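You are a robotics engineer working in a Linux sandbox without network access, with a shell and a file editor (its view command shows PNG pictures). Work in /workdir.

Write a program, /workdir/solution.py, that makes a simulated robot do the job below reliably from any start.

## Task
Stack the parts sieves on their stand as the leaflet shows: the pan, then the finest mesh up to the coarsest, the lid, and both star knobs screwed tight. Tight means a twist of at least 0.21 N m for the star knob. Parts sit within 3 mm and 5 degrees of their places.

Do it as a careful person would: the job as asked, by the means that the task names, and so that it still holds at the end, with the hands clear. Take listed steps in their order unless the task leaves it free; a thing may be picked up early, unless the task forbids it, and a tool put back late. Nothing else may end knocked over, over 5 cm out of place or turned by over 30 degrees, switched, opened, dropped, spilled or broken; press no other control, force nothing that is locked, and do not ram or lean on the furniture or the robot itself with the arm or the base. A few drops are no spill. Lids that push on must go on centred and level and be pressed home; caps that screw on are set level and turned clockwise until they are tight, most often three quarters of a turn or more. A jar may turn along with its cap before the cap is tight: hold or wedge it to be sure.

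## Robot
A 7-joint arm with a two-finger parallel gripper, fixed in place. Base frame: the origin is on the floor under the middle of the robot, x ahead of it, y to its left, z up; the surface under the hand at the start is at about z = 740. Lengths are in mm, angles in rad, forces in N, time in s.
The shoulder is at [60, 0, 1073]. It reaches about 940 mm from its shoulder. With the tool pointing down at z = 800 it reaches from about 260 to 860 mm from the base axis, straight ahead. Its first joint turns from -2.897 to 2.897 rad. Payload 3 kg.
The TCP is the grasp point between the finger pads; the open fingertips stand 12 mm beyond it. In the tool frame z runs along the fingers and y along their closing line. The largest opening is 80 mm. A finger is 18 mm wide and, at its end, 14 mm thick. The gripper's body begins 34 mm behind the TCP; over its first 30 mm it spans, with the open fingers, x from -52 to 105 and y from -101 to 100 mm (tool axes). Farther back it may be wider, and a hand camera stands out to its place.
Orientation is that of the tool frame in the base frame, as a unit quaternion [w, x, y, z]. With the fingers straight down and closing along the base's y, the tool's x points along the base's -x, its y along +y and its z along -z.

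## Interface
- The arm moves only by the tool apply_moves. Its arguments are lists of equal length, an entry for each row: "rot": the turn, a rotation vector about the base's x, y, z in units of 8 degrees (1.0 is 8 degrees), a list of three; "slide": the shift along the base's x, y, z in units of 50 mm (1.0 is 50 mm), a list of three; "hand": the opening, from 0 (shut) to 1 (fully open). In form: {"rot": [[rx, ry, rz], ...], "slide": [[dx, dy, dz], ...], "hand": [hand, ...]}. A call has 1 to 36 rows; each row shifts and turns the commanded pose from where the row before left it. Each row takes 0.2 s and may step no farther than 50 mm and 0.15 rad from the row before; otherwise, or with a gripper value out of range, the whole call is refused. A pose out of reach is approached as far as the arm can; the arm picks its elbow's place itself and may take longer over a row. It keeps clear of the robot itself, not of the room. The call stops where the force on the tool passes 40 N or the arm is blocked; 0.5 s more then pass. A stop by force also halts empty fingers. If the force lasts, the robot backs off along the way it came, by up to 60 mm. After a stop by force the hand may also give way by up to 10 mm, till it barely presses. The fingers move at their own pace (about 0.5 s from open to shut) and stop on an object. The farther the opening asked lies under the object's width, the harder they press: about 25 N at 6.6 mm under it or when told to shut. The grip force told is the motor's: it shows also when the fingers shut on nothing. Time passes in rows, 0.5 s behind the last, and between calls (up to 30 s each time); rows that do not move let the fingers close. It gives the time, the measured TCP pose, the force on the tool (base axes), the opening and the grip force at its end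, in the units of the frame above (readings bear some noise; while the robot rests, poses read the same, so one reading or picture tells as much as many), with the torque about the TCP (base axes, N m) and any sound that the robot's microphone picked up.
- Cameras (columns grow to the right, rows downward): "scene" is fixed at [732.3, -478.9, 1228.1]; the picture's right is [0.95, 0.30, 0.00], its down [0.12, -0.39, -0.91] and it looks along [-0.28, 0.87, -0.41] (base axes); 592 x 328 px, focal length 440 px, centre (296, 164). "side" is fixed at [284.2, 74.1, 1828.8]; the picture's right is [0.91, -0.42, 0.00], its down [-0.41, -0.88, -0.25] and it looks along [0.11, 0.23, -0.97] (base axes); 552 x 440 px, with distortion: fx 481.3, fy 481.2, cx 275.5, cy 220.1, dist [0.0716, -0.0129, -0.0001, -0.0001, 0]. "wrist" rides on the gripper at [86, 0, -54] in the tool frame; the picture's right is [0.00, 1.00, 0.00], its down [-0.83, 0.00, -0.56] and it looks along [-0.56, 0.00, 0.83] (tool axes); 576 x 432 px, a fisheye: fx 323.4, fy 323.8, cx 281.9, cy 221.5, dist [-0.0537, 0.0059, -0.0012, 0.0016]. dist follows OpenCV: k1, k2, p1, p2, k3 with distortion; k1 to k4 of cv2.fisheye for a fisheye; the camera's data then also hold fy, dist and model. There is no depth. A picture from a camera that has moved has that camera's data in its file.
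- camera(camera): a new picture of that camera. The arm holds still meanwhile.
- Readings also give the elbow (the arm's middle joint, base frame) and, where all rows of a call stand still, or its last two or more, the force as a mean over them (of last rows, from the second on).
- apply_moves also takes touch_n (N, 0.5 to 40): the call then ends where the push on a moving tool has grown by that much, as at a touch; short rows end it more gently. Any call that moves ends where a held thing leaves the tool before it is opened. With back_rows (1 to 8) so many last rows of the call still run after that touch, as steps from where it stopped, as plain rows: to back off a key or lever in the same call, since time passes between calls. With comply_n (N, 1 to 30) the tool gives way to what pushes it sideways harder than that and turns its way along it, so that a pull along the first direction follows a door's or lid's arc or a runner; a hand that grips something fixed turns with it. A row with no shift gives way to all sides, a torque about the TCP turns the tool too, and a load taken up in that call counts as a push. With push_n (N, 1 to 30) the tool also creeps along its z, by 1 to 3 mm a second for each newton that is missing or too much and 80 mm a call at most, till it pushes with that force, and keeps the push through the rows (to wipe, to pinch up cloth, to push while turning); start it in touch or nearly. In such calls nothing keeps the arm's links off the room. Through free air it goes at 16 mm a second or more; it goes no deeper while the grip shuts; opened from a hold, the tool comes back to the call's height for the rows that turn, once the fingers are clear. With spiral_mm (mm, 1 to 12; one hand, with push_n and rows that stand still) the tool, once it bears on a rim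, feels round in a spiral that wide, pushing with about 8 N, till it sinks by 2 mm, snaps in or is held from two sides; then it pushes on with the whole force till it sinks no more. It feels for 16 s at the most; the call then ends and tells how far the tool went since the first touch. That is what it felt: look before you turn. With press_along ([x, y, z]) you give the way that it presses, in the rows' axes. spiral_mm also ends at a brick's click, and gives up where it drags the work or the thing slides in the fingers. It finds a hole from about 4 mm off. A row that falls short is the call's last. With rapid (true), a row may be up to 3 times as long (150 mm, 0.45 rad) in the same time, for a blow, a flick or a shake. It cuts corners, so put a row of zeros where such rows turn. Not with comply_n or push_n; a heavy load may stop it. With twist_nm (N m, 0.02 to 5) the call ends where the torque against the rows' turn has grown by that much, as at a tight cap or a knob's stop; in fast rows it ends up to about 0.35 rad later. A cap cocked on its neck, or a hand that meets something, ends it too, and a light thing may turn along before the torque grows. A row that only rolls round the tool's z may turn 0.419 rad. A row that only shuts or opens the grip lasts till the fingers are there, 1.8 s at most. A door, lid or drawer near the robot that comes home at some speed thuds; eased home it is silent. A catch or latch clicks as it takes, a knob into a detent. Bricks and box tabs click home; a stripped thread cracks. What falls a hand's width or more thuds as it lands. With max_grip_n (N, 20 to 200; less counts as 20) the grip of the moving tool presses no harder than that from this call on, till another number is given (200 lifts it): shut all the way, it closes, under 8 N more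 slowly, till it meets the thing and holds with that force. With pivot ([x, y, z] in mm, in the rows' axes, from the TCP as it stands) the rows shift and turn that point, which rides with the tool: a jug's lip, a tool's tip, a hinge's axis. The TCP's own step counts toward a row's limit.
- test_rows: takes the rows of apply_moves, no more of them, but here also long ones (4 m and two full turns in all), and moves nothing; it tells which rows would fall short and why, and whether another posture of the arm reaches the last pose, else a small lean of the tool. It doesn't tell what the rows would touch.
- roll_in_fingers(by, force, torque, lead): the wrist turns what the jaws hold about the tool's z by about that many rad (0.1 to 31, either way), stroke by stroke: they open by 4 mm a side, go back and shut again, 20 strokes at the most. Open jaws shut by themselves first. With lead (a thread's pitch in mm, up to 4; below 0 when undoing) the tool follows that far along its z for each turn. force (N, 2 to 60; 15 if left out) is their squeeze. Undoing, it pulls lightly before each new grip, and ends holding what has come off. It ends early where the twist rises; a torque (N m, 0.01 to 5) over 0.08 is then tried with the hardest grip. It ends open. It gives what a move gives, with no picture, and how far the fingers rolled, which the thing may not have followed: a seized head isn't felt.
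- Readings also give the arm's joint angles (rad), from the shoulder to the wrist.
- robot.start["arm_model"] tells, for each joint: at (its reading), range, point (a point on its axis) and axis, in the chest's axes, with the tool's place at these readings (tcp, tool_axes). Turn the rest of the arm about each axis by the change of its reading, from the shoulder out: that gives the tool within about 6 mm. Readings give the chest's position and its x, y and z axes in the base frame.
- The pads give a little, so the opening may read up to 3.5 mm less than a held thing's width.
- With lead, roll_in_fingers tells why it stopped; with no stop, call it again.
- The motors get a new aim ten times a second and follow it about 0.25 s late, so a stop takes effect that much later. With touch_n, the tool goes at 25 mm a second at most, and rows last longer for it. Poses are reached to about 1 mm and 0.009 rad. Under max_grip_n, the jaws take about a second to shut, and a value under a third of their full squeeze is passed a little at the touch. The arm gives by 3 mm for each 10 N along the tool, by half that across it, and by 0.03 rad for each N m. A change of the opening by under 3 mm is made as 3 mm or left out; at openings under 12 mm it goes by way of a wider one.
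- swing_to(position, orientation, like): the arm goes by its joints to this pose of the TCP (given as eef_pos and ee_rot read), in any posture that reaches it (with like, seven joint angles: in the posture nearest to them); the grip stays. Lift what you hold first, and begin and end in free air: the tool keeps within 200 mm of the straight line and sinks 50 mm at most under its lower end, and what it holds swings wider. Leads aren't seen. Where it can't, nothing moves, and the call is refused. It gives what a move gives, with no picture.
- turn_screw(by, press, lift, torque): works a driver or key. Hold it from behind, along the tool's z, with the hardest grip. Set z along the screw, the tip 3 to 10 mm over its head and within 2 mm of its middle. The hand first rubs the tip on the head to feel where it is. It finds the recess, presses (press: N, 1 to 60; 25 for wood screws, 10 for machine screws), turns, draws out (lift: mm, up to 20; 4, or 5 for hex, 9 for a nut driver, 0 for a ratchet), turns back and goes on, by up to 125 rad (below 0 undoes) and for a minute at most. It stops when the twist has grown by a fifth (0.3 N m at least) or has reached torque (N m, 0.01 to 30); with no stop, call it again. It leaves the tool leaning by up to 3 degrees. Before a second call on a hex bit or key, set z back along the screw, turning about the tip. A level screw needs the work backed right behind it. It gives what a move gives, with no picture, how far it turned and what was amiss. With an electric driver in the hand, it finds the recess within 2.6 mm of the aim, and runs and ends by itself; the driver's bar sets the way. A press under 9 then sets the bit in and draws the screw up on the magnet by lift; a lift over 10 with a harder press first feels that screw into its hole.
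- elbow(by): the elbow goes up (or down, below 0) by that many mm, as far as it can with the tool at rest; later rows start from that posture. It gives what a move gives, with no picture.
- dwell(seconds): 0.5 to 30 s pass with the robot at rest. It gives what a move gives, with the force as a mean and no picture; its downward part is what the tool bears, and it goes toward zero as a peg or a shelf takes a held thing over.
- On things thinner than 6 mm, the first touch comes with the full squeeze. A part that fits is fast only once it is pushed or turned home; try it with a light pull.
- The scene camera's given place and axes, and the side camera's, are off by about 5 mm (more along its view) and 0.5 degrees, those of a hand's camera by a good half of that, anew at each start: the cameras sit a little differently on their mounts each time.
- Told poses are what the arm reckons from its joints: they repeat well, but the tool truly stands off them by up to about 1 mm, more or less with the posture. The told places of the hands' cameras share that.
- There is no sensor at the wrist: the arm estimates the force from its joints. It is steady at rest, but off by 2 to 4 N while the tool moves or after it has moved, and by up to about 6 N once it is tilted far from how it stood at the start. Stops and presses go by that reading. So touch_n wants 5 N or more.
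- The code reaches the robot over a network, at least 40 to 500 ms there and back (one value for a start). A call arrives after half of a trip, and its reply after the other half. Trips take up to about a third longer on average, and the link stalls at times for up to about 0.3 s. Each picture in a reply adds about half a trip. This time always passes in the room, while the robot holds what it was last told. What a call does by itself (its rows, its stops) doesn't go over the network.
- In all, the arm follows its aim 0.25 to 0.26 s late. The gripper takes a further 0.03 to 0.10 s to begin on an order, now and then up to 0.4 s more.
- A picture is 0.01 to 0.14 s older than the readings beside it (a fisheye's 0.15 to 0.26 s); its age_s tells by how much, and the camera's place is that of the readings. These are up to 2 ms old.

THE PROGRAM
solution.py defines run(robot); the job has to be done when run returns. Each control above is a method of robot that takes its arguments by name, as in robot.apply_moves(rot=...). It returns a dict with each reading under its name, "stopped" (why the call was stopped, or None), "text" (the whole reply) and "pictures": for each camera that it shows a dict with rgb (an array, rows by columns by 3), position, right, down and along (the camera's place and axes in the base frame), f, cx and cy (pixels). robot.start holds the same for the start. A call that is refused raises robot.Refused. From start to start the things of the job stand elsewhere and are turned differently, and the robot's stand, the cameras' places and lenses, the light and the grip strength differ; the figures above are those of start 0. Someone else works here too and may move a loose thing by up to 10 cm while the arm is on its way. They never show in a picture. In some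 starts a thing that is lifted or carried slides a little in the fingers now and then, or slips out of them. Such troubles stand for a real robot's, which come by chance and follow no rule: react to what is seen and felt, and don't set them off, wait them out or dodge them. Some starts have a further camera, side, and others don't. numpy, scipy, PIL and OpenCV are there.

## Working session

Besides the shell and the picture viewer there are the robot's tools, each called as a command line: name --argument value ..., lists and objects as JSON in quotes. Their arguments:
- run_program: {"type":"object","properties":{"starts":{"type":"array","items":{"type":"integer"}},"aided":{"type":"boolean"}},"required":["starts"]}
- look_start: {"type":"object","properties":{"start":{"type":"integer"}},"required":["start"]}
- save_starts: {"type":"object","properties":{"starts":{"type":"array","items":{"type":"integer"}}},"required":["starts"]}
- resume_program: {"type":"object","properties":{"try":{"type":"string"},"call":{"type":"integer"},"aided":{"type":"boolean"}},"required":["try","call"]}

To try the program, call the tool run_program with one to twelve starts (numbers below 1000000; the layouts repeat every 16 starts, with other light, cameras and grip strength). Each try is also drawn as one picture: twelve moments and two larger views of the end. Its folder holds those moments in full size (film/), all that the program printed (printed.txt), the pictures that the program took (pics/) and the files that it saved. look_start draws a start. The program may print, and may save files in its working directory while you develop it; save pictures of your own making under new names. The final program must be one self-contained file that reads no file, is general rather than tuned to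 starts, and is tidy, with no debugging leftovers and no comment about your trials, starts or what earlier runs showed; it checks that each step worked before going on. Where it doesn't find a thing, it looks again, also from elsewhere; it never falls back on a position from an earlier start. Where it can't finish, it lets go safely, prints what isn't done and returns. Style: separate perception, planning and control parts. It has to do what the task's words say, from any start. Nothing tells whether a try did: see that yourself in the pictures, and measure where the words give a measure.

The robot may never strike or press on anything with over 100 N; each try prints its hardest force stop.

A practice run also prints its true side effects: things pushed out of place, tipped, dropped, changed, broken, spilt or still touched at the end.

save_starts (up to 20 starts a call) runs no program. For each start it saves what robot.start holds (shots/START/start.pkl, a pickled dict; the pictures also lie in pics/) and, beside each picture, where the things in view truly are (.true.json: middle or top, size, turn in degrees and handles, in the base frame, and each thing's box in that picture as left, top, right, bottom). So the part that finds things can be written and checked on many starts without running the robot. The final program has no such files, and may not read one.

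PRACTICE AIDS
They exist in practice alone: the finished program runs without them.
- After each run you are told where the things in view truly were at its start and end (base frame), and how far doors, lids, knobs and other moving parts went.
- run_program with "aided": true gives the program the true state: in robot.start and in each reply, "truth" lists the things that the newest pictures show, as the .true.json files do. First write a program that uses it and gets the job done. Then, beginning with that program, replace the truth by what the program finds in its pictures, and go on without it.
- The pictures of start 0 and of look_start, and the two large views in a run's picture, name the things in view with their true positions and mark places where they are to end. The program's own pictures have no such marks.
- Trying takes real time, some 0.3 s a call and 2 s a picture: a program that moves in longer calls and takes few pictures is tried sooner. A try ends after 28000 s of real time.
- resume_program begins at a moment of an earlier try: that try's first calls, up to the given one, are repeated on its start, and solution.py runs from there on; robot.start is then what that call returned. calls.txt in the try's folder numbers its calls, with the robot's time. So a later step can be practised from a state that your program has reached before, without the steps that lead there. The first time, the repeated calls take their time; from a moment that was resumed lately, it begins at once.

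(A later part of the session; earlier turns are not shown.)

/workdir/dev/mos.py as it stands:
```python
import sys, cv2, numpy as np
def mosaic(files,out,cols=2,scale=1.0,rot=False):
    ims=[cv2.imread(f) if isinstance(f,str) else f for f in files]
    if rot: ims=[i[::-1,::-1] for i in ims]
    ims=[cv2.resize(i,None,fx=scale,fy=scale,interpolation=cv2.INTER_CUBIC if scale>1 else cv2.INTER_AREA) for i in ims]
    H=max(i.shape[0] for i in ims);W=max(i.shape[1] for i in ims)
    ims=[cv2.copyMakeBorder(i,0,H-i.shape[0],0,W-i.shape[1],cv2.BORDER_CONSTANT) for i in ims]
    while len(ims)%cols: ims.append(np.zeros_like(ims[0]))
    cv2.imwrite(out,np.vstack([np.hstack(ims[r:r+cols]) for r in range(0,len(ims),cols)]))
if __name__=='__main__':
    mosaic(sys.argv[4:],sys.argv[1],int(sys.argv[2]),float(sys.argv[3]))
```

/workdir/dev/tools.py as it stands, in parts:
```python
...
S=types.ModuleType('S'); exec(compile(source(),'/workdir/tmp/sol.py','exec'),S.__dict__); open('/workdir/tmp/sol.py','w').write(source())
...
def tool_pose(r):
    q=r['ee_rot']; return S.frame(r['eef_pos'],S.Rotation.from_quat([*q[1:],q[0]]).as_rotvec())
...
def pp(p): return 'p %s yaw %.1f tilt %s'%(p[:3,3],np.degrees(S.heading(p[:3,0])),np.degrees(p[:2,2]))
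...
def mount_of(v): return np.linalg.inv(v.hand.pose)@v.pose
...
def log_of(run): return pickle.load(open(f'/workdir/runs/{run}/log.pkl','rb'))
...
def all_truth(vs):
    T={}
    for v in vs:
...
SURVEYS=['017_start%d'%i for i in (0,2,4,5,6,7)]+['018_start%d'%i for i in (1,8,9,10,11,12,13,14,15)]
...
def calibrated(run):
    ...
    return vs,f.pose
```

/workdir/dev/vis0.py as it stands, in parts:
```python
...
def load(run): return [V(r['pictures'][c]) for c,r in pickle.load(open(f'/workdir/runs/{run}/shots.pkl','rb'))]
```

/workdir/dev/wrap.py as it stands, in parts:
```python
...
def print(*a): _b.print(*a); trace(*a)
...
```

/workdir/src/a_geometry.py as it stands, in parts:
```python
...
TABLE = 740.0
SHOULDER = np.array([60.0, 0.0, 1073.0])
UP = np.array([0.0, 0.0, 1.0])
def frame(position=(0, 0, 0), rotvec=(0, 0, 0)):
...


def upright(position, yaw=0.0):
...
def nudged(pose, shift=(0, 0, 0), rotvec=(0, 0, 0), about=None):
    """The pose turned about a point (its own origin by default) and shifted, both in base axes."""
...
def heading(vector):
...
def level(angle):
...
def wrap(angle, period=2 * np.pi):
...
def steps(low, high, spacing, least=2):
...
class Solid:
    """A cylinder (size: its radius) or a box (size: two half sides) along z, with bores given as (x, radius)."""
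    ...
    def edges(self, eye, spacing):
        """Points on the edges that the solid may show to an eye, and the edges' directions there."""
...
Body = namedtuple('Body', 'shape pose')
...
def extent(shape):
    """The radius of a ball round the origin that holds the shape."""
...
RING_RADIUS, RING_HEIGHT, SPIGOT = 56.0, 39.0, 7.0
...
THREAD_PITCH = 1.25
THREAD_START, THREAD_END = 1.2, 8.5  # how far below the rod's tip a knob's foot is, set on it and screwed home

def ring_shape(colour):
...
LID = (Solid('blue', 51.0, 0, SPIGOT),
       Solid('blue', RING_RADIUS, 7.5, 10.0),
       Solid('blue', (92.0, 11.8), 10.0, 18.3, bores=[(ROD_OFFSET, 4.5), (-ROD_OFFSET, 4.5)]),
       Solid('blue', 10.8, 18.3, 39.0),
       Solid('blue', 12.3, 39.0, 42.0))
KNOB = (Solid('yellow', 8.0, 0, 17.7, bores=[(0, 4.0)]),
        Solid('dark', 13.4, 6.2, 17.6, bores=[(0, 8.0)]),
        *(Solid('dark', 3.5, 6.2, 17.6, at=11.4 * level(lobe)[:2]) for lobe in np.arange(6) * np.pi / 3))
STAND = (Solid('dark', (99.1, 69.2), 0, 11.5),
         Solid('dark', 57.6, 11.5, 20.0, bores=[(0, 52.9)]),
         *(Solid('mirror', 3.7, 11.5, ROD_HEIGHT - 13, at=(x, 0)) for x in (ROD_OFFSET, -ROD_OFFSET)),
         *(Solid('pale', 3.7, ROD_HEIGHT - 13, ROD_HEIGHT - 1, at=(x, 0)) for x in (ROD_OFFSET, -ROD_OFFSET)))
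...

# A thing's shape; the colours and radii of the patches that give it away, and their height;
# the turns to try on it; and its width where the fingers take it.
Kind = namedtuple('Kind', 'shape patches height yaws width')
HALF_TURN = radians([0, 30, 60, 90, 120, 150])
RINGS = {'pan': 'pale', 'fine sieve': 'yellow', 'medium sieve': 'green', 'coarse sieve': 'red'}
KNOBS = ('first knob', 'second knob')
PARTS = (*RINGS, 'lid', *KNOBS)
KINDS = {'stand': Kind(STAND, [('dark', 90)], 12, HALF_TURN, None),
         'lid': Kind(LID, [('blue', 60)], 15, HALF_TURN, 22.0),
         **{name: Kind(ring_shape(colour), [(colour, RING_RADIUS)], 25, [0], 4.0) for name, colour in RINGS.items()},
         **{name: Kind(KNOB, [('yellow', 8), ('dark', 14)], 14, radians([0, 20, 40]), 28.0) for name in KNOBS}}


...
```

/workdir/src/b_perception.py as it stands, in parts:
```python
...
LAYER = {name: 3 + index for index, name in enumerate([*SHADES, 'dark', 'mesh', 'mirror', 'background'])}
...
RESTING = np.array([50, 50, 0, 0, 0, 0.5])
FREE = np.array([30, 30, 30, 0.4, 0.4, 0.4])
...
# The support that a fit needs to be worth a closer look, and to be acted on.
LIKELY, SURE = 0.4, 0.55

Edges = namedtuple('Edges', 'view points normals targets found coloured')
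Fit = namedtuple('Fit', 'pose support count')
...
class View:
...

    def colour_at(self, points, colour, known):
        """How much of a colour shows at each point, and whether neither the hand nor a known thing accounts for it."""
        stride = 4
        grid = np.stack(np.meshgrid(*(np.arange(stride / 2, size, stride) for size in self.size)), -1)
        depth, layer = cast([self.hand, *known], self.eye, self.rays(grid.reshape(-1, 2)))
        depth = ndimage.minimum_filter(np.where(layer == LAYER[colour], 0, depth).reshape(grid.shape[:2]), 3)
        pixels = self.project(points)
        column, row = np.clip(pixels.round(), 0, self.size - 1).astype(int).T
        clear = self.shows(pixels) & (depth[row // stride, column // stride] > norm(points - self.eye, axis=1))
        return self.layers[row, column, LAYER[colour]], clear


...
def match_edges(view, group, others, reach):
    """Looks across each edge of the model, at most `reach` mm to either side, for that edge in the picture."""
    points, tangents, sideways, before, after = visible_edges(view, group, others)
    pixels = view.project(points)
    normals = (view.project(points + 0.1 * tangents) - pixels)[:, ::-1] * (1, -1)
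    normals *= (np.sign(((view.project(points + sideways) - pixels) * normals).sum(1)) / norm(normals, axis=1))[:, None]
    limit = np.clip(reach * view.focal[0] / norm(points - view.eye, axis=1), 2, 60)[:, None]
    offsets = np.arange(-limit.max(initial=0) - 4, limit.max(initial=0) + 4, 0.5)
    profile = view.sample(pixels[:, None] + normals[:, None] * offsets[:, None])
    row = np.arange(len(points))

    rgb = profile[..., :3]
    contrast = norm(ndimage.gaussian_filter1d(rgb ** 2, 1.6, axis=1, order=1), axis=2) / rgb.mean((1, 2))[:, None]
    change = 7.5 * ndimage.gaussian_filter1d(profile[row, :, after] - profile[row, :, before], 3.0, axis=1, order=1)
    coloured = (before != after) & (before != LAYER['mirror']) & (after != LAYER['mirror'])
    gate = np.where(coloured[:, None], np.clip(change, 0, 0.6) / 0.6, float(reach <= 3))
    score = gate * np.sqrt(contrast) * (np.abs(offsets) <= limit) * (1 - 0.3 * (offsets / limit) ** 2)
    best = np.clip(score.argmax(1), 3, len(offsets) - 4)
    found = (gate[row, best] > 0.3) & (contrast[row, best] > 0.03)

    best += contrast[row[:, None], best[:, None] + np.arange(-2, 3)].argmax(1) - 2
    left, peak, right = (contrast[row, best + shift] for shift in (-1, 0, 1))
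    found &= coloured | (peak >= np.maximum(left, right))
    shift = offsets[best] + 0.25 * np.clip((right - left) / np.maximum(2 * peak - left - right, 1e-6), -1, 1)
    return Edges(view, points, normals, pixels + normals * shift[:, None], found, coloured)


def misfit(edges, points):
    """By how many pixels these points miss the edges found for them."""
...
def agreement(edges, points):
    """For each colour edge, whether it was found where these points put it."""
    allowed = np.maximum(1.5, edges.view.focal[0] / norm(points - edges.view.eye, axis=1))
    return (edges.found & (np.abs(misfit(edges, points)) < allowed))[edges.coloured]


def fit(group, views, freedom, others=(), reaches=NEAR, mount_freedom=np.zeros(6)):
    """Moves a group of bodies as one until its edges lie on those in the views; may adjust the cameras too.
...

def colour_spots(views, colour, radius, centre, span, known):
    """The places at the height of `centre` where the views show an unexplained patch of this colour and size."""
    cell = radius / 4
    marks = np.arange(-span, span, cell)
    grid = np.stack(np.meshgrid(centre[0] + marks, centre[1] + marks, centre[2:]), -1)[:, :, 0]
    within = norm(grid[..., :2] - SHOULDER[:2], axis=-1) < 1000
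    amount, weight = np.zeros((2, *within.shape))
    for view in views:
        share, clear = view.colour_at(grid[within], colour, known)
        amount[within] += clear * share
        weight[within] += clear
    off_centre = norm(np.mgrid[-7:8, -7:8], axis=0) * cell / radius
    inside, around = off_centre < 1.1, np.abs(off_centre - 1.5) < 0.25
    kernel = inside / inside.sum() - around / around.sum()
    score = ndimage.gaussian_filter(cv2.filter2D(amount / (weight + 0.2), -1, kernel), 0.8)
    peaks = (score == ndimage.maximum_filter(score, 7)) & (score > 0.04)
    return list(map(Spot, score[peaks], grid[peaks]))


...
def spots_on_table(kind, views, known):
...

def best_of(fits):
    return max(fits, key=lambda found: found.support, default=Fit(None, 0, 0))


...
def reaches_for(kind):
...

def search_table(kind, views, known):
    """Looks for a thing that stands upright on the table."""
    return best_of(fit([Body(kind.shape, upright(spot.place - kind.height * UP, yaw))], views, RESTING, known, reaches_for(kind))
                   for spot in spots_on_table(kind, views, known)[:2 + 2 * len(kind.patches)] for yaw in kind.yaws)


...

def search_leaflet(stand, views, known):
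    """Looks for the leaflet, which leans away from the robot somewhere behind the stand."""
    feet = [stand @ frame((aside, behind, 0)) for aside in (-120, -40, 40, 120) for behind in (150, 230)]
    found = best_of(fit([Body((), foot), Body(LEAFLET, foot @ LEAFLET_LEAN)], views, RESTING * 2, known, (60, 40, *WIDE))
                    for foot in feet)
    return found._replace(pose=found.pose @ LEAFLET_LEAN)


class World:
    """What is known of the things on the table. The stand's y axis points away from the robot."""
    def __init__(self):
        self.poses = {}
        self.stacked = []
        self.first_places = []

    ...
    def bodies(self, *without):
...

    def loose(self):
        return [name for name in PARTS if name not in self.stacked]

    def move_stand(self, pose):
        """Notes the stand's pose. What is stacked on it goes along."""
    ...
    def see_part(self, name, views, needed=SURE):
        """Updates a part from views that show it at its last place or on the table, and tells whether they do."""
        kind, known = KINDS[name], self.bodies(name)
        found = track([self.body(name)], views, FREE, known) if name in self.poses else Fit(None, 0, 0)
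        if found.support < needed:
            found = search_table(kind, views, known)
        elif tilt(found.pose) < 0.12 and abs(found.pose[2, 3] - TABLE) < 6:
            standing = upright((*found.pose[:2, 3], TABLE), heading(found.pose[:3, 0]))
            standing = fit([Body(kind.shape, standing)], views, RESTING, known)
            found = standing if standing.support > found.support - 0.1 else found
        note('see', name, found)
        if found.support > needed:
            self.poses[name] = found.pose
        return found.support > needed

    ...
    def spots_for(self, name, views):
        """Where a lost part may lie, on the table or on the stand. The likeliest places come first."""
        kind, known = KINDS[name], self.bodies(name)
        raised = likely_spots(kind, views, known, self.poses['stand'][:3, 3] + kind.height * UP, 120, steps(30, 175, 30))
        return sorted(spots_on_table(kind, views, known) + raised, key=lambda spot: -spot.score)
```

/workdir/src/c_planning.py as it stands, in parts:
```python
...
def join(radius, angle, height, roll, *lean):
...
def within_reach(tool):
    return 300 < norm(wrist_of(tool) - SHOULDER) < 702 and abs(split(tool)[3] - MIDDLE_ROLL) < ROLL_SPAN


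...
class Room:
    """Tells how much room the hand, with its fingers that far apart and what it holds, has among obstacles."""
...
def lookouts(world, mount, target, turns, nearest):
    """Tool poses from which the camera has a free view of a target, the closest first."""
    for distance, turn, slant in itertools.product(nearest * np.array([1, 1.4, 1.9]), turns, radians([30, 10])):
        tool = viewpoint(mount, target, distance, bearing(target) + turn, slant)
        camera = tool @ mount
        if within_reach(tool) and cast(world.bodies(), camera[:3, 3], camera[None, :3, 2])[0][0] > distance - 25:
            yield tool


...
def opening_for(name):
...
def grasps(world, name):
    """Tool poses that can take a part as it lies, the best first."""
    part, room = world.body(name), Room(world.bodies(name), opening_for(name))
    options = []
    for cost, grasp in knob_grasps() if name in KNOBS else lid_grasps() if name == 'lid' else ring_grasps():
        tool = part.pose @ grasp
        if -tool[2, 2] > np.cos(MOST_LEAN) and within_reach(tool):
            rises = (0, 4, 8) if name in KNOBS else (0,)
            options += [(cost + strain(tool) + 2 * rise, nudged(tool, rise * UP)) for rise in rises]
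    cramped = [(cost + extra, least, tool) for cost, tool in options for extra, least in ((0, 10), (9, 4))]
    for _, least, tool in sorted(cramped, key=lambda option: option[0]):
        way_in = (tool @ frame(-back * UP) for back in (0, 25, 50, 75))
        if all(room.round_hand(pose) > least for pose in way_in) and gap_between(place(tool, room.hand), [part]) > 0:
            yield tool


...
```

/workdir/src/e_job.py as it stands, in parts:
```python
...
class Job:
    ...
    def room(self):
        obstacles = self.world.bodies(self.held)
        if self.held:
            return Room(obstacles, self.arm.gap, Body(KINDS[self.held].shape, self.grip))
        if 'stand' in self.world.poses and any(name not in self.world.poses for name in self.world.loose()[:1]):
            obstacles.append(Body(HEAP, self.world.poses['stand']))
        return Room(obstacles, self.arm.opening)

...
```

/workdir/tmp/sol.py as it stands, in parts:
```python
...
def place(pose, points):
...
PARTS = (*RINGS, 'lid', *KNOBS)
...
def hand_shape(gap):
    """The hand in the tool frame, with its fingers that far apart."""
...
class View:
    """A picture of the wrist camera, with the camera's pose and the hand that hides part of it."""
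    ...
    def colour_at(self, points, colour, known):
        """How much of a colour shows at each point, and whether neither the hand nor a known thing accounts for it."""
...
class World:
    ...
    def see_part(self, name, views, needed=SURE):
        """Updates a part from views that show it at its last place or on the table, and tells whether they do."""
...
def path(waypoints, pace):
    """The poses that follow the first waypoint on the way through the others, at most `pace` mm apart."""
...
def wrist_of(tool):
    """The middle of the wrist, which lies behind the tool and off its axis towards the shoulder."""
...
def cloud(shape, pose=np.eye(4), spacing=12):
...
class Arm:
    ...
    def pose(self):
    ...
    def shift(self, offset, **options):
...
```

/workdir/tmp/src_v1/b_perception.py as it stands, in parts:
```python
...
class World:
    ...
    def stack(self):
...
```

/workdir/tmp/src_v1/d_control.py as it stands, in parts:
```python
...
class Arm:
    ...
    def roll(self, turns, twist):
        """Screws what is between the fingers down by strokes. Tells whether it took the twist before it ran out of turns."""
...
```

```bash
cd /workdir; python3 - <<'E'
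import sys; sys.path.insert(0,'dev')
from tools import *
for run in ('022_start0','022_start13'):
    L=log_of(run); print(run)
    i0=[i for i,(n,kw,r) in enumerate(L) if kw.get('twist_nm')==0.28][0]
    k=0
    for i,(n,kw,r) in enumerate(L[i0-3:],i0-3):
        if n!='apply_moves': continue
        rz=np.sum(kw['rot'],0)[2]*8; sl=np.linalg.norm(np.sum(kw['slide'],0))*50
        if sl>30: print('-',end=''); continue
        p=tool_pose(r)
        print('\n#%d rz %.0f sl %.0f gap %.1f/%.0f M %s F %s %s'%(i,rz,sl,r['finger_gap'],r['grasp_force'],r['moment'],r['ft_force'],(r['stopped'] or '')[:40]),end='') if (r['finger_gap']<35 and abs(rz)>1) and (k:=k+1)<(60 if run.endswith('t0') else 45) else 0
    print()
E
```

```text
022_start0

#205 rz -252 sl 0 gap 28.4/25 M [-0.05, -0.01, 0.05] F [2.0, -3.1, 1.2] 
#210 rz -300 sl 0 gap 27.6/25 M [-0.03, 0.01, -0.1] F [2.7, -0.6, 0.8] 
#215 rz -240 sl 0 gap 28.4/24 M [0.04, -0.04, -0.03] F [1.8, -5.4, 0.9] 
#220 rz -300 sl 0 gap 27.6/25 M [-0.06, -0.11, -0.04] F [0.3, -1.2, -0.1] 
#225 rz -300 sl 0 gap 28.8/25 M [-0.18, -0.01, -0.06] F [-1.7, -0.5, -1.2] 
#230 rz -184 sl 0 gap 28.4/24 M [-0.17, -0.05, 0.04] F [-2.4, -2.1, 0.2] ---
#241 rz -281 sl 0 gap 28.8/25 M [-0.17, -0.04, -0.02] F [-0.1, 1.6, -2.4] 
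#246 rz -240 sl 0 gap 27.6/25 M [-0.05, -0.06, 0.03] F [0.2, 3.4, 0.6] 
#251 rz -300 sl 0 gap 28.6/26 M [-0.05, -0.17, -0.01] F [-1.1, 0.5, -1.7] 
#256 rz -240 sl 0 gap 27.6/25 M [0.07, -0.17, 0.15] F [-2.8, -0.4, -0.9] 
#261 rz -300 sl 0 gap 28.8/25 M [-0.12, -0.04, 0.07] F [-2.7, 1.9, -1.1] 
#266 rz -216 sl 0 gap 28.4/25 M [-0.06, -0.07, 0.01] F [-3.5, -1.2, 0.4] ---
#277 rz -201 sl 0 gap 28.4/25 M [0.14, -0.07, 0.0] F [-5.4, -2.9, -0.8] ---
#288 rz -201 sl 0 gap 28.4/25 M [0.08, -0.05, 0.04] F [-2.8, -3.8, 1.5] ---
#299 rz -201 sl 0 gap 28.4/25 M [0.04, 0.12, -0.03] F [-1.9, -1.3, -0.2] ---
#310 rz -202 sl 0 gap 28.4/25 M [0.08, -0.13, 0.15] F [-4.4, 0.0, -0.3] ---
#321 rz -202 sl 0 gap 27.6/25 M [-0.22, 0.12, 0.02] F [1.2, 1.4, 0.6] stopped in row 3: the torque grew by the---
#332 rz -202 sl 0 gap 27.6/25 M [-0.22, 0.0, 0.09] F [1.3, 0.9, -1.3] stopped in row 4: the torque grew by the--
#343 rz -7 sl 0 gap 27.6/25 M [-0.06, 0.13, 0.49] F [1.7, 0.5, 0.4] 
#344 rz -7 sl 0 gap 27.6/25 M [-0.36, 0.08, 0.4] F [-0.1, -0.2, 1.7] ---
#355 rz -7 sl 0 gap 28.8/25 M [0.19, 0.21, 0.37] F [2.1, -1.4, 1.5] 
#356 rz -7 sl 0 gap 28.4/25 M [-0.15, -0.03, 0.13] F [3.6, 0.5, 0.1] 
#357 rz -7 sl 0 gap 27.6/25 M [-0.3, -0.12, 0.16] F [1.0, -1.1, 1.8] 
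#358 rz -7 sl 0 gap 28.0/25 M [-0.13, -0.11, 0.5] F [3.7, -1.0, -0.9] 
#359 rz -7 sl 0 gap 28.6/25 M [-0.04, -0.1, 0.35] F [0.9, -2.8, -0.2] 
#360 rz -7 sl 0 gap 28.8/26 M [0.0, 0.0, 0.19] F [1.9, -3.7, -1.2] 
#361 rz -7 sl 0 gap 28.6/24 M [-0.06, -0.08, 0.29] F [0.5, -3.5, 0.9] 
#362 rz -7 sl 0 gap 27.8/24 M [-0.1, -0.03, 0.21] F [0.0, -6.4, 1.5] 
#363 rz -7 sl 0 gap 27.8/25 M [0.0, -0.18, 0.56] F [0.4, -4.7, 0.5] ---
#374 rz -7 sl 0 gap 28.8/25 M [0.07, 0.12, 0.31] F [1.1, 0.6, 0.4] 
#375 rz -7 sl 0 gap 28.4/25 M [-0.07, 0.0, 0.21] F [1.0, 0.5, -0.7] 
#376 rz -7 sl 0 gap 27.6/23 M [0.18, 0.01, -0.02] F [-0.1, 0.1, 1.5] 
#377 rz -7 sl 0 gap 28.0/23 M [-0.18, 0.01, 0.36] F [1.2, 0.3, -0.3] 
#378 rz -7 sl 0 gap 28.8/25 M [0.24, 0.01, 0.37] F [0.6, -0.4, 0.1] 
#379 rz -7 sl 0 gap 28.8/25 M [0.2, 0.01, 0.21] F [1.1, -3.8, 0.5] 
#380 rz -7 sl 0 gap 28.4/25 M [0.04, -0.01, 0.18] F [2.0, -2.3, 0.1] 
#381 rz -7 sl 0 gap 27.6/23 M [0.12, 0.04, -0.01] F [4.0, -3.4, -0.4] 
#382 rz -7 sl 0 gap 28.0/23 M [-0.1, 0.08, 0.5] F [1.4, -2.4, 0.1] 
#383 rz -7 sl 0 gap 28.8/24 M [-0.02, -0.02, 0.43] F [0.5, -3.7, 0.2] --
022_start13

#154 rz -250 sl 0 gap 28.3/29 M [-0.09, -0.36, 0.03] F [-5.8, 1.5, 1.1] 
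#159 rz -299 sl 0 gap 27.6/29 M [-0.26, -0.14, -0.04] F [-4.5, 2.0, 0.1] 
#164 rz -300 sl 0 gap 28.3/29 M [0.01, -0.24, -0.13] F [-3.2, 1.9, 0.3] 
#169 rz -300 sl 0 gap 28.3/29 M [-0.05, 0.04, 0.02] F [-3.3, 1.5, 0.8] 
#174 rz -300 sl 0 gap 27.6/29 M [0.08, -0.01, -0.03] F [-3.6, -1.5, -0.2] 
#179 rz -126 sl 0 gap 28.7/29 M [0.05, -0.21, 0.15] F [-6.0, -1.5, 2.3] ---
#190 rz -255 sl 0 gap 28.7/29 M [0.18, -0.04, -0.07] F [-4.5, -1.1, 0.0] 
#195 rz -300 sl 0 gap 28.3/29 M [0.07, -0.24, -0.06] F [-5.1, 0.0, 0.5] 
#200 rz -300 sl 0 gap 27.6/29 M [-0.2, -0.09, -0.19] F [-3.3, -2.1, -1.2] 
#205 rz -300 sl 0 gap 28.7/30 M [0.13, 0.11, -0.08] F [-1.8, -2.4, 0.3] 
#210 rz -300 sl 0 gap 28.3/29 M [-0.05, 0.2, -0.18] F [-2.2, 2.1, 0.7] 
#215 rz -122 sl 0 gap 27.6/28 M [-0.18, 0.09, -0.02] F [-0.7, -0.2, 0.3] ---
#226 rz -201 sl 0 gap 28.3/29 M [-0.19, 0.11, 0.02] F [4.4, 7.5, -0.3] ---
#237 rz -202 sl 0 gap 28.7/28 M [-0.09, -0.08, 0.0] F [-1.0, 2.7, 1.1] ---
#248 rz -201 sl 0 gap 28.3/29 M [0.0, 0.25, -0.01] F [2.6, 2.2, 0.4] ---
#259 rz -201 sl 0 gap 28.7/29 M [-0.17, -0.06, 0.1] F [0.0, 0.4, 1.0] ---
#270 rz -202 sl 0 gap 27.6/27 M [0.04, -0.17, -0.05] F [1.5, 0.5, 0.2] stopped in row 3: the torque grew by the---
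#281 rz -202 sl 0 gap 27.6/26 M [-0.23, -0.07, -0.14] F [2.4, -0.7, 1.1] stopped in row 4: the torque grew by the--
#292 rz -7 sl 0 gap 28.7/29 M [-0.07, -0.11, 0.05] F [-1.9, 1.5, 0.2] 
#293 rz -7 sl 0 gap 28.3/29 M [-0.09, -0.01, 0.03] F [-0.9, 3.2, 1.5] 
#294 rz -7 sl 0 gap 27.6/29 M [0.11, 0.11, -0.25] F [-0.9, 0.3, 0.9] 
#295 rz -7 sl 0 gap 27.6/29 M [0.11, 0.01, 0.55] F [0.7, -1.8, 0.0] 
#296 rz -7 sl 0 gap 27.6/29 M [-0.3, 0.13, 0.23] F [-1.4, -1.2, 1.7] 
#297 rz -7 sl 0 gap 27.6/29 M [-0.18, 0.05, 0.53] F [1.3, -0.3, 0.4] ---
#308 rz -7 sl 0 gap 28.7/29 M [-0.16, 0.0, 0.21] F [-5.0, 1.7, 1.4] 
#309 rz -7 sl 0 gap 28.3/29 M [-0.01, -0.08, 0.1] F [-3.9, 1.8, 1.1] 
#310 rz -7 sl 0 gap 27.6/29 M [0.22, -0.03, 0.08] F [-2.9, 1.0, -0.2] 
#311 rz -7 sl 0 gap 27.6/29 M [0.06, -0.12, 0.46] F [-2.2, 2.8, 0.3] 
#312 rz -7 sl 0 gap 27.6/29 M [-0.01, -0.07, 0.33] F [-2.8, 3.4, -0.9] 
#313 rz -7 sl 0 gap 28.7/30 M [-0.16, -0.25, 0.31] F [-1.7, 4.6, -0.8] 
#314 rz -7 sl 0 gap 28.7/29 M [0.02, -0.23, 0.37] F [-1.4, 4.5, -0.1] 
#315 rz -7 sl 0 gap 28.3/30 M [-0.3, 0.03, -0.02] F [-3.0, 3.6, 0.3] 
#316 rz -7 sl 0 gap 27.6/29 M [-0.22, -0.03, -0.13] F [-0.3, 3.0, 1.0] 
#317 rz -7 sl 0 gap 28.0/29 M [-0.13, 0.13, 0.35] F [-1.0, 1.9, 1.7] 
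#318 rz -7 sl 0 gap 28.7/29 M [-0.08, -0.02, 0.39] F [1.5, 3.1, -0.3] 
#319 rz -7 sl 0 gap 28.7/29 M [0.17, -0.16, 0.21] F [-0.5, -1.5, 0.8] 
#320 rz -7 sl 0 gap 28.3/29 M [0.11, -0.04, 0.12] F [-0.2, -3.2, 0.1] 
#321 rz -7 sl 0 gap 27.6/29 M [-0.16, -0.11, -0.09] F [-0.6, -0.8, 0.2] 
#322 rz -7 sl 0 gap 28.0/29 M [0.03, 0.08, 0.42] F [0.3, -1.9, 0.8] 
#323 rz -7 sl 0 gap 28.7/29 M [-0.12, -0.07, 0.3] F [-3.0, -4.6, 1.0] 
#324 rz -7 sl 0 gap 28.7/29 M [-0.15, 0.16, 0.24] F [-5.0, -1.2, 1.5] 
#325 rz -7 sl 0 gap 28.3/29 M [-0.25, -0.02, 0.04] F [-3.4, -1.8, 0.3] 
#326 rz -7 sl 0 gap 27.6/29 M [0.08, 0.1, -0.03] F [-5.3, 0.8, 0.7] 
#327 rz -7 sl 0 gap 28.0/29 M [-0.08, -0.14, 0.32] F [-5.4, -1.1, 1.1] -------------------------------
```

```bash
cd /workdir; python3 - <<'E'
import sys; sys.path.insert(0,'dev')
from tools import *
L=log_of('022_start3')
for i,(n,kw,r) in enumerate(L):
    if r.get('stopped') and 'asked' not in r['stopped']:
        p=tool_pose(r); pts=S.place(p,S.cloud(S.hand_shape(r['finger_gap'])))
        print(i,r['stopped'][:90],pp(p),'max y %.0f'%pts[:,1].max(),pts[pts[:,1].argmax()],r['ft_force'], 'wrist',S.wrist_of(p))
vs,stand=calibrated('022_start3'); ov=vs[1:4]
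ys=np.arange(600,900,5.); G=np.c_[np.full(len(ys),500.),ys,np.full(len(ys),740.)]
for v in ov: s,c=v.colour_at(G,'table',[]); print(ys[(s>.5)&c][-1:] )
print(pp(stand))
E
grep -n "Setback\|tumbled\|spots" runs/022_start13/trace.txt | cut -c1-220 | head -40
```

```text
143 stopped in row 29: the force on the tool passed its limit at 40 N (the readings are from a p [ 147.  692. 1042.] yaw -111.6 tilt [-1.12 -2.42] max y 764 [  67.19  764.07 1140.62] [1.0, -0.2, 0.3] wrist [ 140.09  613.53 1252.68]
182 stopped in row 29: the force on the tool passed its limit at 40 N (the readings are from a p [ 108.3  691.8 1042.2] yaw -110.2 tilt [-1.28 -2.57] max y 763 [ 117.57  762.68 1329.18] [1.9, 2.3, -0.9] wrist [ 106.81  613.39 1253.01]
225 stopped in row 29: the force on the tool passed its limit at 40 N (the readings are from a p [ 122.3  691.3 1041.3] yaw -110.3 tilt [-1.09 -2.85] max y 764 [ 130.68  763.59 1327.95] [0.1, -1.2, -1.8] wrist [ 118.34  614.07 1252.52]
267 stopped in row 29: the force on the tool passed its limit at 40 N (the readings are from a p [ 139.4  691.6 1040.7] yaw -111.5 tilt [-0.73 -2.99] max y 765 [ 147.15  764.53 1327.2 ] [2.2, -0.6, -0.3] wrist [ 132.03  615.12 1252.1 ]
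309 stopped in row 29: the force on the tool passed its limit at 40 N (the readings are from a p [ 133.3  692.  1041.6] yaw -111.0 tilt [-1.49 -2.69] max y 764 [  53.45  763.72 1140.45] [2.2, -1.2, 1.1] wrist [ 129.42  614.31 1252.65]
[725.]
[675.]
[]
p [645.86  78.95 740.  ] yaw -90.2 tilt [0. 0.]
432: 669 Setback: the second knob does not get tight.
442: 681     spots [('0.31', array([ 684., -188.,  754.])), ('0.31', array([ 670., -164.,  754.])), ('0.28', array([954.,   1., 754.])), ('0.27', array([271., 222., 754.])), ('0.27', array([ 649., -125.,  754.])), ('0.26
447: 691     tumbled second knob [ 684. -188.  754.] 2 0.37/72 p [ 746.87 -159.32  764.17] yaw -27.6 tilt [ 29.22 -29.14]
450: 699     tumbled second knob [271.  221.5 754. ] 1 0.60/63 p [425.19  69.43 591.96] yaw -37.3 tilt [32.99 46.79]
453: 699 Setback: there is no room to take the second knob.
463: 710     spots [('0.30', array([943., -10., 754.])), ('0.30', array([ 674., -167.,  754.])), ('0.28', array([ 684., -188.,  754.])), ('0.27', array([ 656., -136.,  754.])), ('0.27', array([369.,  40., 754.])), ('0.26
468: 719     tumbled second knob [ 673.5 -167.   754. ] 2 0.48/113 p [ 643.79 -212.05  820.2 ] yaw -144.2 tilt [ 39.4  -41.59]
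471: 724     tumbled second knob [369.   39.5 754. ] 1 0.47/74 p [502.77 -20.59 653.17] yaw 42.4 tilt [-34.61  36.49]
476: 733     spots [('0.41', array([-174.,  236.,  754.])), ('0.35', array([ 204., -601.,  754.])), ('0.34', array([ 187., -559.,  754.])), ('0.31', array([ 274., -489.,  754.])), ('0.31', array([-597.,  144.,  754.])), 
482: 741     tumbled second knob [-173.5  235.5  754. ] 1 0.00/86 p [-120.5  292.   780. ] yaw 0.0 tilt [0. 0.]
488: 754     tumbled second knob [ 204.5 -601.   754. ] 2 0.23/387 p [ 201.05 -544.28  861.07] yaw 61.7 tilt [24.56 44.97]
493: 762     tumbled second knob [ 187. -559.  754.] 2 0.00/206 p [ 104.07 -496.23  773.78] yaw 13.7 tilt [-0.2  18.11]
494: 762 Setback: the second knob was not found.
504: 773     spots [('0.30', array([ 670., -164.,  754.])), ('0.30', array([ 684., -188.,  754.])), ('0.29', array([929., -24., 754.])), ('0.27', array([ 649., -122.,  754.])), ('0.27', array([366.,  40., 754.])), ('0.25
509: 782     tumbled second knob [ 670.  -163.5  754. ] 2 0.39/189 p [ 747.83 -202.43  779.78] yaw 66.5 tilt [-37.56  37.48]
512: 787     tumbled second knob [929.  -23.5 754. ] 1 0.64/108 p [969.48  14.43 804.7 ] yaw 178.2 tilt [ 39.53 -40.04]
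515: 788 Setback: there is no room to take the second knob.
525: 799     spots [('0.31', array([ 674., -167.,  754.])), ('0.30', array([ 688., -195.,  754.])), ('0.28', array([926., -30., 754.])), ('0.27', array([369.,  40., 754.])), ('0.27', array([ 649., -125.,  754.])), ('0.27
530: 808     tumbled second knob [ 673.5 -167.   754. ] 2 0.63/171 p [ 641.95 -212.05  821.36] yaw 170.5 tilt [ 39.02 -41.96]
536: 813 Setback: the second knob is not where it was.
```

```bash
cd /workdir; cp -r src tmp/src_v2; python3 - <<'E'
import re
def sub(f,a,b,n=1):
    s=open(f).read(); assert s.count(a)>=1,(f,a); assert n==0 or s.count(a)==n,(f,a,s.count(a)); open(f,'w').write(s.replace(a,b))
A='src/a_geometry.py'; B='src/b_perception.py'; C='src/c_planning.py'; E='src/e_job.py'
sub(A,"""# A thing's shape; the colours and radii of the patches that give it away, and their height;
# the turns to try on it; and its width where the fingers take it.
Kind = namedtuple('Kind', 'shape patches height yaws width')""","""# A thing's shape; the colours, radius and height of the patch that gives it away;
# the turns to try on it; and its width where the fingers take it.
Kind = namedtuple('Kind', 'shape colours radius height yaws width')""")
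sub(A,"""KINDS = {'stand': Kind(STAND, [('dark', 90)], 12, HALF_TURN, None),
         'lid': Kind(LID, [('blue', 60)], 15, HALF_TURN, 22.0),
         **{name: Kind(ring_shape(colour), [(colour, RING_RADIUS)], 25, [0], 4.0) for name, colour in RINGS.items()},
         **{name: Kind(KNOB, [('yellow', 8), ('dark', 14)], 14, radians([0, 20, 40]), 28.0) for name in KNOBS}}
""","""KINDS = {'stand': Kind(STAND, ['dark'], 90, 12, HALF_TURN, None),
         'lid': Kind(LID, ['blue'], 60, 15, HALF_TURN, 22.0),
         **{name: Kind(ring_shape(colour), [colour], RING_RADIUS, 25, [0], 4.0) for name, colour in RINGS.items()},
         **{name: Kind(KNOB, ['yellow', 'dark'], 14, 14, radians([0, 20, 40]), 28.0) for name in KNOBS}}

Area = namedtuple('Area', 'pose half')  # a level rectangle: its middle and its two half sides


def covers(area, point):
    return (np.abs(place(inv(area.pose), point)[:2]) < area.half).all()


def walls_round(table):
    \"\"\"Walls that may stand close to both ends of the table and behind it.\"\"\"
    sides = [(side * (table.half + 1025)) for side in np.array([(1, 0), (-1, 0), (0, 1)])]
    return Body([Solid(None, 1000 * np.ones(2), 0, 1500, at=side) for side in sides], table.pose)
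""")
sub(A,"THREAD_START, THREAD_END = 1.2, 8.5","THREAD_START, THREAD_END = 1.2, 8.8")
sub(B,"""    def colour_at(self, points, colour, known):
        \"\"\"How much of a colour shows at each point, and whether neither the hand nor a known thing accounts for it.\"\"\"
        stride = 4""","""    def colour_at(self, points, colours, known):
        \"\"\"How much of some colours shows at each point, and whether neither the hand nor a known thing accounts for it.\"\"\"
        stride, wanted = 4, [LAYER[colour] for colour in colours]""")
sub(B,"np.where(layer == LAYER[colour], 0, depth)","np.where(np.isin(layer, wanted), 0, depth)")
sub(B,"return self.layers[row, column, LAYER[colour]], clear","return self.layers[..., wanted].sum(2)[row, column], clear")
s=open(B).read()
i=s.index("def colour_spots("); j=s.index("def best_of(")
s=s[:i]+'''def colour_map(views, colours, area, cell, known=()):
    """A grid of places over an area, and how much of these colours the views show there that nothing known explains."""
    marks = np.meshgrid(*(np.arange(-half, half, cell) for half in area.half), [0])
    grid = place(area.pose, np.stack(marks, -1)[:, :, 0])
    amounts, clear = np.stack([view.colour_at(grid.reshape(-1, 3), colours, known) for view in views], 1)
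    return grid, ((amounts * clear).sum(0) / (clear.sum(0) + 0.2)).reshape(grid.shape[:2])


def search_top(views):
    """The table's top: a rectangle round the largest patch of its colour, with its y axis away from the robot."""
    grid, share = colour_map(views, ['table'], Area(upright(TABLE * UP), (1400, 1400)), 8)
    patches = ndimage.label(ndimage.binary_opening(share > 0.5, iterations=2))[0]
    largest = patches == np.bincount(patches[patches > 0], minlength=1).argmax()
    middle, sides, angle = cv2.minAreaRect(np.float32(grid[largest][:, :2]))
    options = [Area(upright((*middle, TABLE), radians(angle + 90 * turns)), np.roll(sides, turns) / 2) for turns in range(4)]
    return max(options, key=lambda area: area.pose[:2, 1] @ (middle - SHOULDER[:2]))


def likely_spots(kind, views, known, area, rises):
    """Places that far above an area where the views show a patch like the thing's. The likeliest come first."""
    off_centre = norm(np.mgrid[-7:8, -7:8], axis=0) / 4
    inside, around = off_centre < 1.1, np.abs(off_centre - 1.5) < 0.25
    spots = []
    for rise in rises:
        grid, share = colour_map(views, kind.colours, Area(nudged(area.pose, rise * UP), area.half), kind.radius / 4, known)
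        score = ndimage.gaussian_filter(cv2.filter2D(share, -1, inside / inside.sum() - around / around.sum()), 0.8)
        peaks = (score == ndimage.maximum_filter(score, 7)) & (score > 0.04)
        spots += map(Spot, score[peaks], grid[peaks])
    return sorted((spot for spot in spots if norm(spot.place - SHOULDER) < 1020), key=lambda spot: -spot.score)


'''+s[j:]
i=s.index("def search_table("); j=s.index("def search_leaflet(")
s=s[:i]+'''def search_table(kind, views, known, table):
    """Looks for a thing that stands upright on the table."""
    return best_of(fit([Body(kind.shape, upright(spot.place - kind.height * UP, yaw))], views, RESTING, known, reaches_for(kind))
                   for spot in likely_spots(kind, views, known, table, [kind.height])[:4] for yaw in kind.yaws)


def search_tumbled(kind, near, views, known):
    """Looks for a thing that lies any way up near a place."""
    size = extent(kind.shape)
    spots = likely_spots(kind, views, known, Area(frame(near), (80, 80)), steps(max(-40, TABLE + 5 - near[2]), 40, size / 4))
    middle = spots[0].place if spots else near
    tilts = [(0, 0, 0), (np.pi, 0, 0)]
    tilts += [angle * level(side) for angle in radians([30, 60, 90, 135]) for side in radians(np.arange(0, 360, 45))]
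    poses = [frame(middle, rotvec) @ upright(-kind.height * UP, yaw) for rotvec in tilts for yaw in kind.yaws[::2]]
    for keep, some_views in ((8, views[-1:]), (3, views), (1, views)):
        fits = [fit([Body(kind.shape, pose)], some_views, FREE, known, reaches_for(kind)) for pose in poses]
        fits = [found for found in fits if norm(found.pose[:3, 3] - middle) < 2 * size and found.pose[2, 3] > TABLE - 8]
        poses = [found.pose for found in sorted(fits, key=lambda found: -found.support)[:keep]]
    return best_of(fits)


'''+s[j:]
open(B,'w').write(s)
sub(B,"""        self.poses = {}
        self.stacked = []
""","""        self.table = None
        self.poses = {}
        self.stacked = []
""")
sub(B,"""    def loose(self):""","""    def obstacles(self, *without):
        return self.bodies(*without) + ([walls_round(self.table)] if self.table else [])

    def loose(self):""")
sub(B,"found = search_table(kind, views, known)","found = search_table(kind, views, known, self.table)")
sub(B,"""        raised = likely_spots(kind, views, known, self.poses['stand'][:3, 3] + kind.height * UP, 120, steps(30, 175, 30))
        return sorted(spots_on_table(kind, views, known) + raised, key=lambda spot: -spot.score)""",
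"""        raised = likely_spots(kind, views, known, Area(self.poses['stand'], (130, 110)), kind.height + steps(30, 175, 30))
        return sorted(likely_spots(kind, views, known, self.table, [kind.height]) + raised, key=lambda spot: -spot.score)""")
sub(C,"Room(world.bodies(name), opening_for(name))","Room(world.obstacles(name), opening_for(name))")
sub(C,"- SHOULDER) < 702","- SHOULDER) < 711")
sub(C,"turns, radians([30, 10])):","turns, radians([30, 10, 50])):")
sub(E,"obstacles = self.world.bodies(self.held)","obstacles = self.world.obstacles(self.held)")
# edge colours
sub(B,"Edges = namedtuple('Edges', 'view points normals targets found coloured')","Edges = namedtuple('Edges', 'view points normals targets found coloured tint')")
sub(B,"""    return Edges(view, points, normals, pixels + normals * shift[:, None], found, coloured)""",
"""    tints = [np.where(layer == LAYER['background'], 1, profile[row[:, None], beside, layer[:, None]].max(1))
             for layer, side in ((before, -1), (after, 1))
             for beside in [np.clip(best[:, None] + side * np.arange(2, 8), 0, len(offsets) - 1)]]
    return Edges(view, points, normals, pixels + normals * shift[:, None], found, coloured, np.minimum(*tints))""")
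sub(B,"return (edges.found & (np.abs(misfit(edges, points)) < allowed))[edges.coloured]","return (edges.found & (edges.tint > TINT) & (np.abs(misfit(edges, points)) < allowed))[edges.coloured]")
sub(B,"LIKELY, SURE = 0.4, 0.55","LIKELY, SURE = 0.4, 0.55\nTINT = 0.2")
E
cat > tmp/t2.py <<'E'
import sys,time; sys.path.insert(0,'/workdir/dev')
from tools import *
key={'stand':'stand','pan':'pan','fine sieve':'fine','medium sieve':'medium','coarse sieve':'coarse','lid':'lid','first knob':'knob','second knob':'knob'}
for run in (SURVEYS+['022_start3','022_start9','022_start0','022_start13'])[int(sys.argv[1])::2]:
    vs,stand=calibrated(run); t0=time.time()
    k=[i for i,v in enumerate(vs) if abs(v.hand.pose[2,3]-1000)<3][3]; ov=vs[k-6:k-3]; T=all_truth(vs[:k+1])
    f0=S.search_table(S.KINDS['stand'],vs[:1],[],S.search_top(vs[:1]))
    w=S.World(); w.table=S.search_top(ov); w.move_stand(stand)
    out='%s first %.2f/%d d%.0f | table %s %s'%(run,f0.support,f0.count,np.linalg.norm((f0.pose-stand)[:3,3]) if f0.count else -1,w.table.half.round(),pp(np.linalg.inv(w.poses['stand'])@w.table.pose))
    w.poses['leaflet']=S.search_leaflet(w.poses['stand'],ov,w.bodies()).pose
    for n in S.PARTS:
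        k=S.KINDS[n]
        if n=='first knob':
            sp=S.likely_spots(k,ov,w.bodies(),w.table,[k.height])[:4]
            out+=' | spots '+' '.join('%.2f%s'%(s.score,'*' if min(np.linalg.norm(s.place[:2]-t['centre'][:2]) for t in T if 'knob' in t['name'])<12 else '') for s in sp)
        f=S.search_table(k,ov,w.bodies(),w.table)
        if f.pose is None: out+='\n   MISSING '+n; continue
        w.poses[n]=f.pose
        e=min([(f.pose[:2,3]-t['centre'][:2],S.wrap(np.degrees(S.heading(f.pose[:3,0]))-t['yaw'],60 if 'knob' in n else 180)) for t in T if key[n] in t['name']],key=lambda e:np.linalg.norm(e[0]))
        out+=('\n   ' if n=='pan' else ' | ')+'%s %.2f/%d %.1f%s'%(key[n][:4],f.support,f.count,np.linalg.norm(e[0]),' y%.0f'%e[1] if len(k.yaws)>1 else '')
    f3=S.search_table(k,ov,w.bodies(),w.table); out+=' | none %.2f/%d'%f3[1:]
    print(out,'%.0fs'%(time.time()-t0),flush=True)
E
(python3 tmp/t2.py 0 > tmp/o0 2>&1 & python3 tmp/t2.py 1 > tmp/o1 2>&1; wait); cat tmp/o0 tmp/o1
```

```text
017_start0 first 0.82/99 d1 | table [653. 342.] p [ -0.89 132.1    0.  ] yaw 0.1 tilt [0. 0.]
   pan 0.66/158 1.3 | fine 0.69/158 0.4 | medi 0.63/154 1.4 | coar 0.71/181 0.2 | lid 0.79/199 0.2 y-1 | spots 0.45 0.37 0.37 0.35 | knob 0.15/63 277.7 y-11 | knob 0.13/62 278.9 y-5 | none 0.12/62 6s
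017_start4 first 0.85/96 d0 | table [653. 356.] p [  2.63 146.11   0.  ] yaw -0.3 tilt [0. 0.]
   pan 0.60/179 1.6 | fine 0.66/143 1.8 | medi 0.60/120 2.6 | coar 0.73/168 1.7 | lid 0.76/165 2.6 y0 | spots 0.47 0.41 0.36 0.35 | knob 0.25/65 448.7 y-7 | knob 0.73/177 1.9 y-7 | none 0.63/187 6s
017_start6 first 0.78/101 d1 | table [651. 354.] p [  4.84 143.76   0.  ] yaw -0.2 tilt [0. 0.]
   pan 0.55/184 1.2 | fine 0.67/139 0.3 | medi 0.60/113 0.5 | coar 0.69/155 1.1 | lid 0.73/199 0.9 y0 | spots 0.44 0.37 0.36 0.33 | knob 0.24/79 497.3 y-14 | knob 0.60/201 1.0 y4 | none 0.44/190 6s
018_start1 first 0.84/101 d0 | table [653. 349.] p [  2.04 139.81   0.  ] yaw -0.4 tilt [0. 0.]
   pan 0.60/152 0.6 | fine 0.68/137 0.3 | medi 0.64/185 0.5 | coar 0.71/181 1.0 | lid 0.75/195 0.5 y-0 | spots 0.47 0.36 0.35 0.35 | knob 0.13/61 514.9 y-25 | knob 0.13/63 596.1 y-17 | none 0.12/62 6s
018_start9 first 0.79/92 d0 | table [653. 305.] p [ 0.63 96.59  0.  ] yaw -0.0 tilt [0. 0.]
   pan 0.58/186 0.3 | fine 0.68/156 0.9 | medi 0.61/117 0.1 | coar 0.67/190 0.4 | lid 0.74/106 1.5 y0 | spots 0.45 0.36 0.22 0.21 | knob 0.13/62 576.2 y-2 | knob 0.13/63 740.4 y-5 | none 0.77/190 6s
018_start11 first 0.62/72 d1 | table [653. 345.] p [  3.61 140.22   0.  ] yaw 0.1 tilt [0. 0.]
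   pan 0.65/174 0.5 | fine 0.64/150 0.6 | medi 0.58/144 0.2 | coar 0.71/190 0.7 | lid 0.80/210 1.1 y-0 | spots 0.47 0.31 0.31 0.31 | knob 0.11/64 368.3 y-4 | knob 0.11/60 374.0 y-1 | none 0.12/63 6s
018_start13 first 0.82/99 d1 | table [651. 337.] p [  2.44 126.74   0.  ] yaw 0.1 tilt [0. 0.]
   pan 0.60/187 1.5 | fine 0.62/179 1.0 | medi 0.55/117 2.5 | coar 0.60/177 0.7 | lid 0.71/173 0.7 y-1 | spots 0.43 0.36 0.35 0.34 | knob 0.12/62 425.1 y-21 | knob 0.12/60 434.0 y19 | none 0.12/61 6s
018_start15 first 0.76/48 d1 | table [653. 331.] p [  4.89 121.38   0.  ] yaw -0.1 tilt [0. 0.]
   pan 0.63/182 0.6 | fine 0.67/110 0.8 | medi 0.58/144 1.0 | coar 0.71/183 0.6 | lid 0.76/214 0.5 y-1 | spots 0.44 0.29 0.28 0.28 | knob 0.12/63 219.6 y12 | knob 0.11/61 304.5 y13 | none 0.12/63 5s
022_start9 first 0.83/92 d1 | table [651. 305.] p [ 3.06 96.7   0.  ] yaw 0.1 tilt [0. 0.]
   pan 0.62/183 0.1 | fine 0.69/155 0.8 | medi 0.58/117 0.7 | coar 0.67/189 0.4 | lid 0.78/112 1.8 y0 | spots 0.39 0.36 0.26 0.23* | knob 0.79/193 0.4 y3 | knob 0.45/133 0.3 y-1 | none 0.13/62 6s
022_start13 first 0.84/99 d1 | table [651. 334.] p [  2.38 123.83   0.  ] yaw 0.1 tilt [0. 0.]
   pan 0.63/188 1.1 | fine 0.65/175 0.3 | medi 0.55/117 1.3 | coar 0.70/180 0.8 | lid 0.72/173 0.5 y-1 | spots 0.38 0.37 0.33 0.32 | knob 0.13/63 423.6 y20 | knob 0.12/60 520.3 y-18 | none 0.12/60 5s
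017_start2 first 0.83/72 d1 | table [653. 368.] p [ -3.1  157.47   0.  ] yaw -0.2 tilt [0. 0.]
   pan 0.61/174 0.5 | fine 0.64/148 1.4 | medi 0.62/131 0.6 | coar 0.69/163 0.2 | lid 0.70/183 0.8 y-0 | spots 0.42 0.39 0.38 0.30 | knob 0.22/84 453.7 y-18 | knob 0.14/64 487.0 y3 | none 0.67/191 6s
017_start5 first 0.68/61 d1 | table [653. 382.] p [  2.13 172.97   0.  ] yaw -0.1 tilt [0. 0.]
   pan 0.65/115 3.0 | fine 0.66/151 2.1 | medi 0.59/137 2.3 | coar 0.66/193 1.7 | lid 0.70/205 1.8 y-0 | spots 0.45 0.40 0.31 0.27 | knob 0.15/57 423.7 y24 | knob 0.67/201 1.3 y-2 | none 0.13/61 6s
017_start7 first 0.85/139 d1 | table [656. 329.] p [  1.64 119.62   0.  ] yaw -0.4 tilt [0. 0.]
   pan 0.63/181 1.0 | fine 0.67/148 0.6 | medi 0.59/118 2.2 | coar 0.71/186 1.4 | lid 0.76/188 0.7 y-1 | spots 0.42 0.35 0.34 0.34 | knob 0.13/64 323.0 y16 | knob 0.12/61 315.5 y7 | none 0.60/132 6s
018_start8 first 0.80/114 d0 | table [651. 348.] p [  0.86 139.26   0.  ] yaw -0.2 tilt [0. 0.]
   pan 0.53/144 0.7 | fine 0.70/134 0.5 | medi 0.53/118 1.3 | coar 0.71/186 0.8 | lid 0.75/153 1.0 y0 | spots 0.42 0.38 0.33 0.32 | knob 0.23/76 471.3 y13 | knob 0.14/65 547.3 y-3 | none 0.13/62 6s
018_start10 first 0.86/118 d0 | table [653. 371.] p [  2.59 164.23   0.  ] yaw 0.1 tilt [0. 0.]
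   pan 0.64/177 0.4 | fine 0.69/119 0.7 | medi 0.62/142 0.1 | coar 0.66/152 0.8 | lid 0.76/178 0.7 y0 | spots 0.46 0.34 0.32 0.27 | knob 0.15/63 679.4 y6 | knob 0.13/64 339.6 y22 | none 0.15/64 6s
018_start12 first 0.84/113 d1 | table [652. 352.] p [ -1.37 146.3    0.  ] yaw -0.1 tilt [0. 0.]
   pan 0.61/182 0.8 | fine 0.66/145 1.4 | medi 0.66/133 1.4 | coar 0.71/197 0.3 | lid 0.74/185 0.7 y1 | spots 0.37 0.31 0.30* 0.30 | knob 0.75/144 1.8 y1 | knob 0.67/185 1.0 y-7 | none 0.14/62 6s
018_start14 first 0.67/71 d2 | table [651. 348.] p [  1.85 138.24   0.  ] yaw -0.0 tilt [0. 0.]
   pan 0.65/182 0.1 | fine 0.65/111 1.8 | medi 0.59/128 1.0 | coar 0.68/169 0.1 | lid 0.73/166 1.1 y0 | spots 0.39 0.35 0.33 0.32 | knob 0.13/62 498.7 y16 | knob 0.11/60 564.3 y-17 | none 0.11/61 6s
022_start3 first 0.67/72 d1 | table [652. 348.] p [  2.57 142.15   0.  ] yaw 0.2 tilt [0. 0.]
   pan 0.65/194 0.9 | fine 0.69/128 2.0 | medi 0.59/145 1.2 | coar 0.69/186 1.1 | lid 0.78/202 2.1 y-1 | spots 0.39 0.35 0.35 0.34 | knob 0.10/63 486.1 y-20 | knob 0.11/60 471.0 y-29 | none 0.10/62 6sbash:  4237 Killed                     python3 tmp/t2.py 1 > tmp/o1 2>&1
```

```bash
cd /workdir; cat > tmp/cache.py <<'E'
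import sys; sys.path.insert(0,'/workdir/dev')
from tools import *
import os
run=sys.argv[1]
vs,stand=calibrated(run); k=[i for i,v in enumerate(vs) if abs(v.hand.pose[2,3]-1000)<3][3]
pickle.dump(dict(stand=stand,T=all_truth(vs[:k+1]),mount=mount_of(vs[k]),shots=[(v.pic,v.hand.pose,v.arm['finger_gap']) for v in [vs[0]]+vs[k-6:k+1]]),open(f'/workdir/tmp/sv/{run}.pkl','wb'))
E
mkdir -p tmp/sv; for r in 017_start{0,2,4,5,6,7} 018_start{1,8,9,10,11,12,13,14,15} 022_start{0,3,9,13}; do python3 tmp/cache.py $r; done
cat >> dev/tools.py <<'E'
ALL=SURVEYS+['022_start3','022_start9','022_start0','022_start13']
def survey(run):
    d=pickle.load(open(f'/workdir/tmp/sv/{run}.pkl','rb')); vs=[]
    for pic,pose,gap in d['shots']:
        v=S.View(pic,S.Body(S.hand_shape(gap),pose),d['mount']); v.pic=pic; vs.append(v)
    return vs,d['stand'],d['T']
E
cat > tmp/t6.py <<'E'
import sys,time; sys.path.insert(0,'/workdir/dev')
from tools import *
ims=[]
for run in ALL[::3][:6]:
    vs,stand,T=survey(run); ov=vs[1:4]
    w=S.World(); w.table=S.search_top(ov); w.move_stand(stand)
    w.poses['leaflet']=S.search_leaflet(w.poses['stand'],ov,w.bodies()).pose
    for n in S.PARTS[:5]: w.see_part(n,ov,0.4)
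    A=S.Area(S.nudged(w.table.pose,14*S.UP),w.table.half)
    g,y=S.colour_map(ov,['yellow'],A,1.5,w.bodies()); g,d=S.colour_map(ov,['dark'],A,1.5,w.bodies()); g,t=S.colour_map(ov,['table'],A,1.5,w.bodies())
    im=(np.dstack([d,y,t*.3])*255).astype(np.uint8)[::-1].copy(); ims.append(im)
mosaic(ims,'tmp/a.png',2,1)
E
python3 tmp/t6.py
```

```text
(no output)
```

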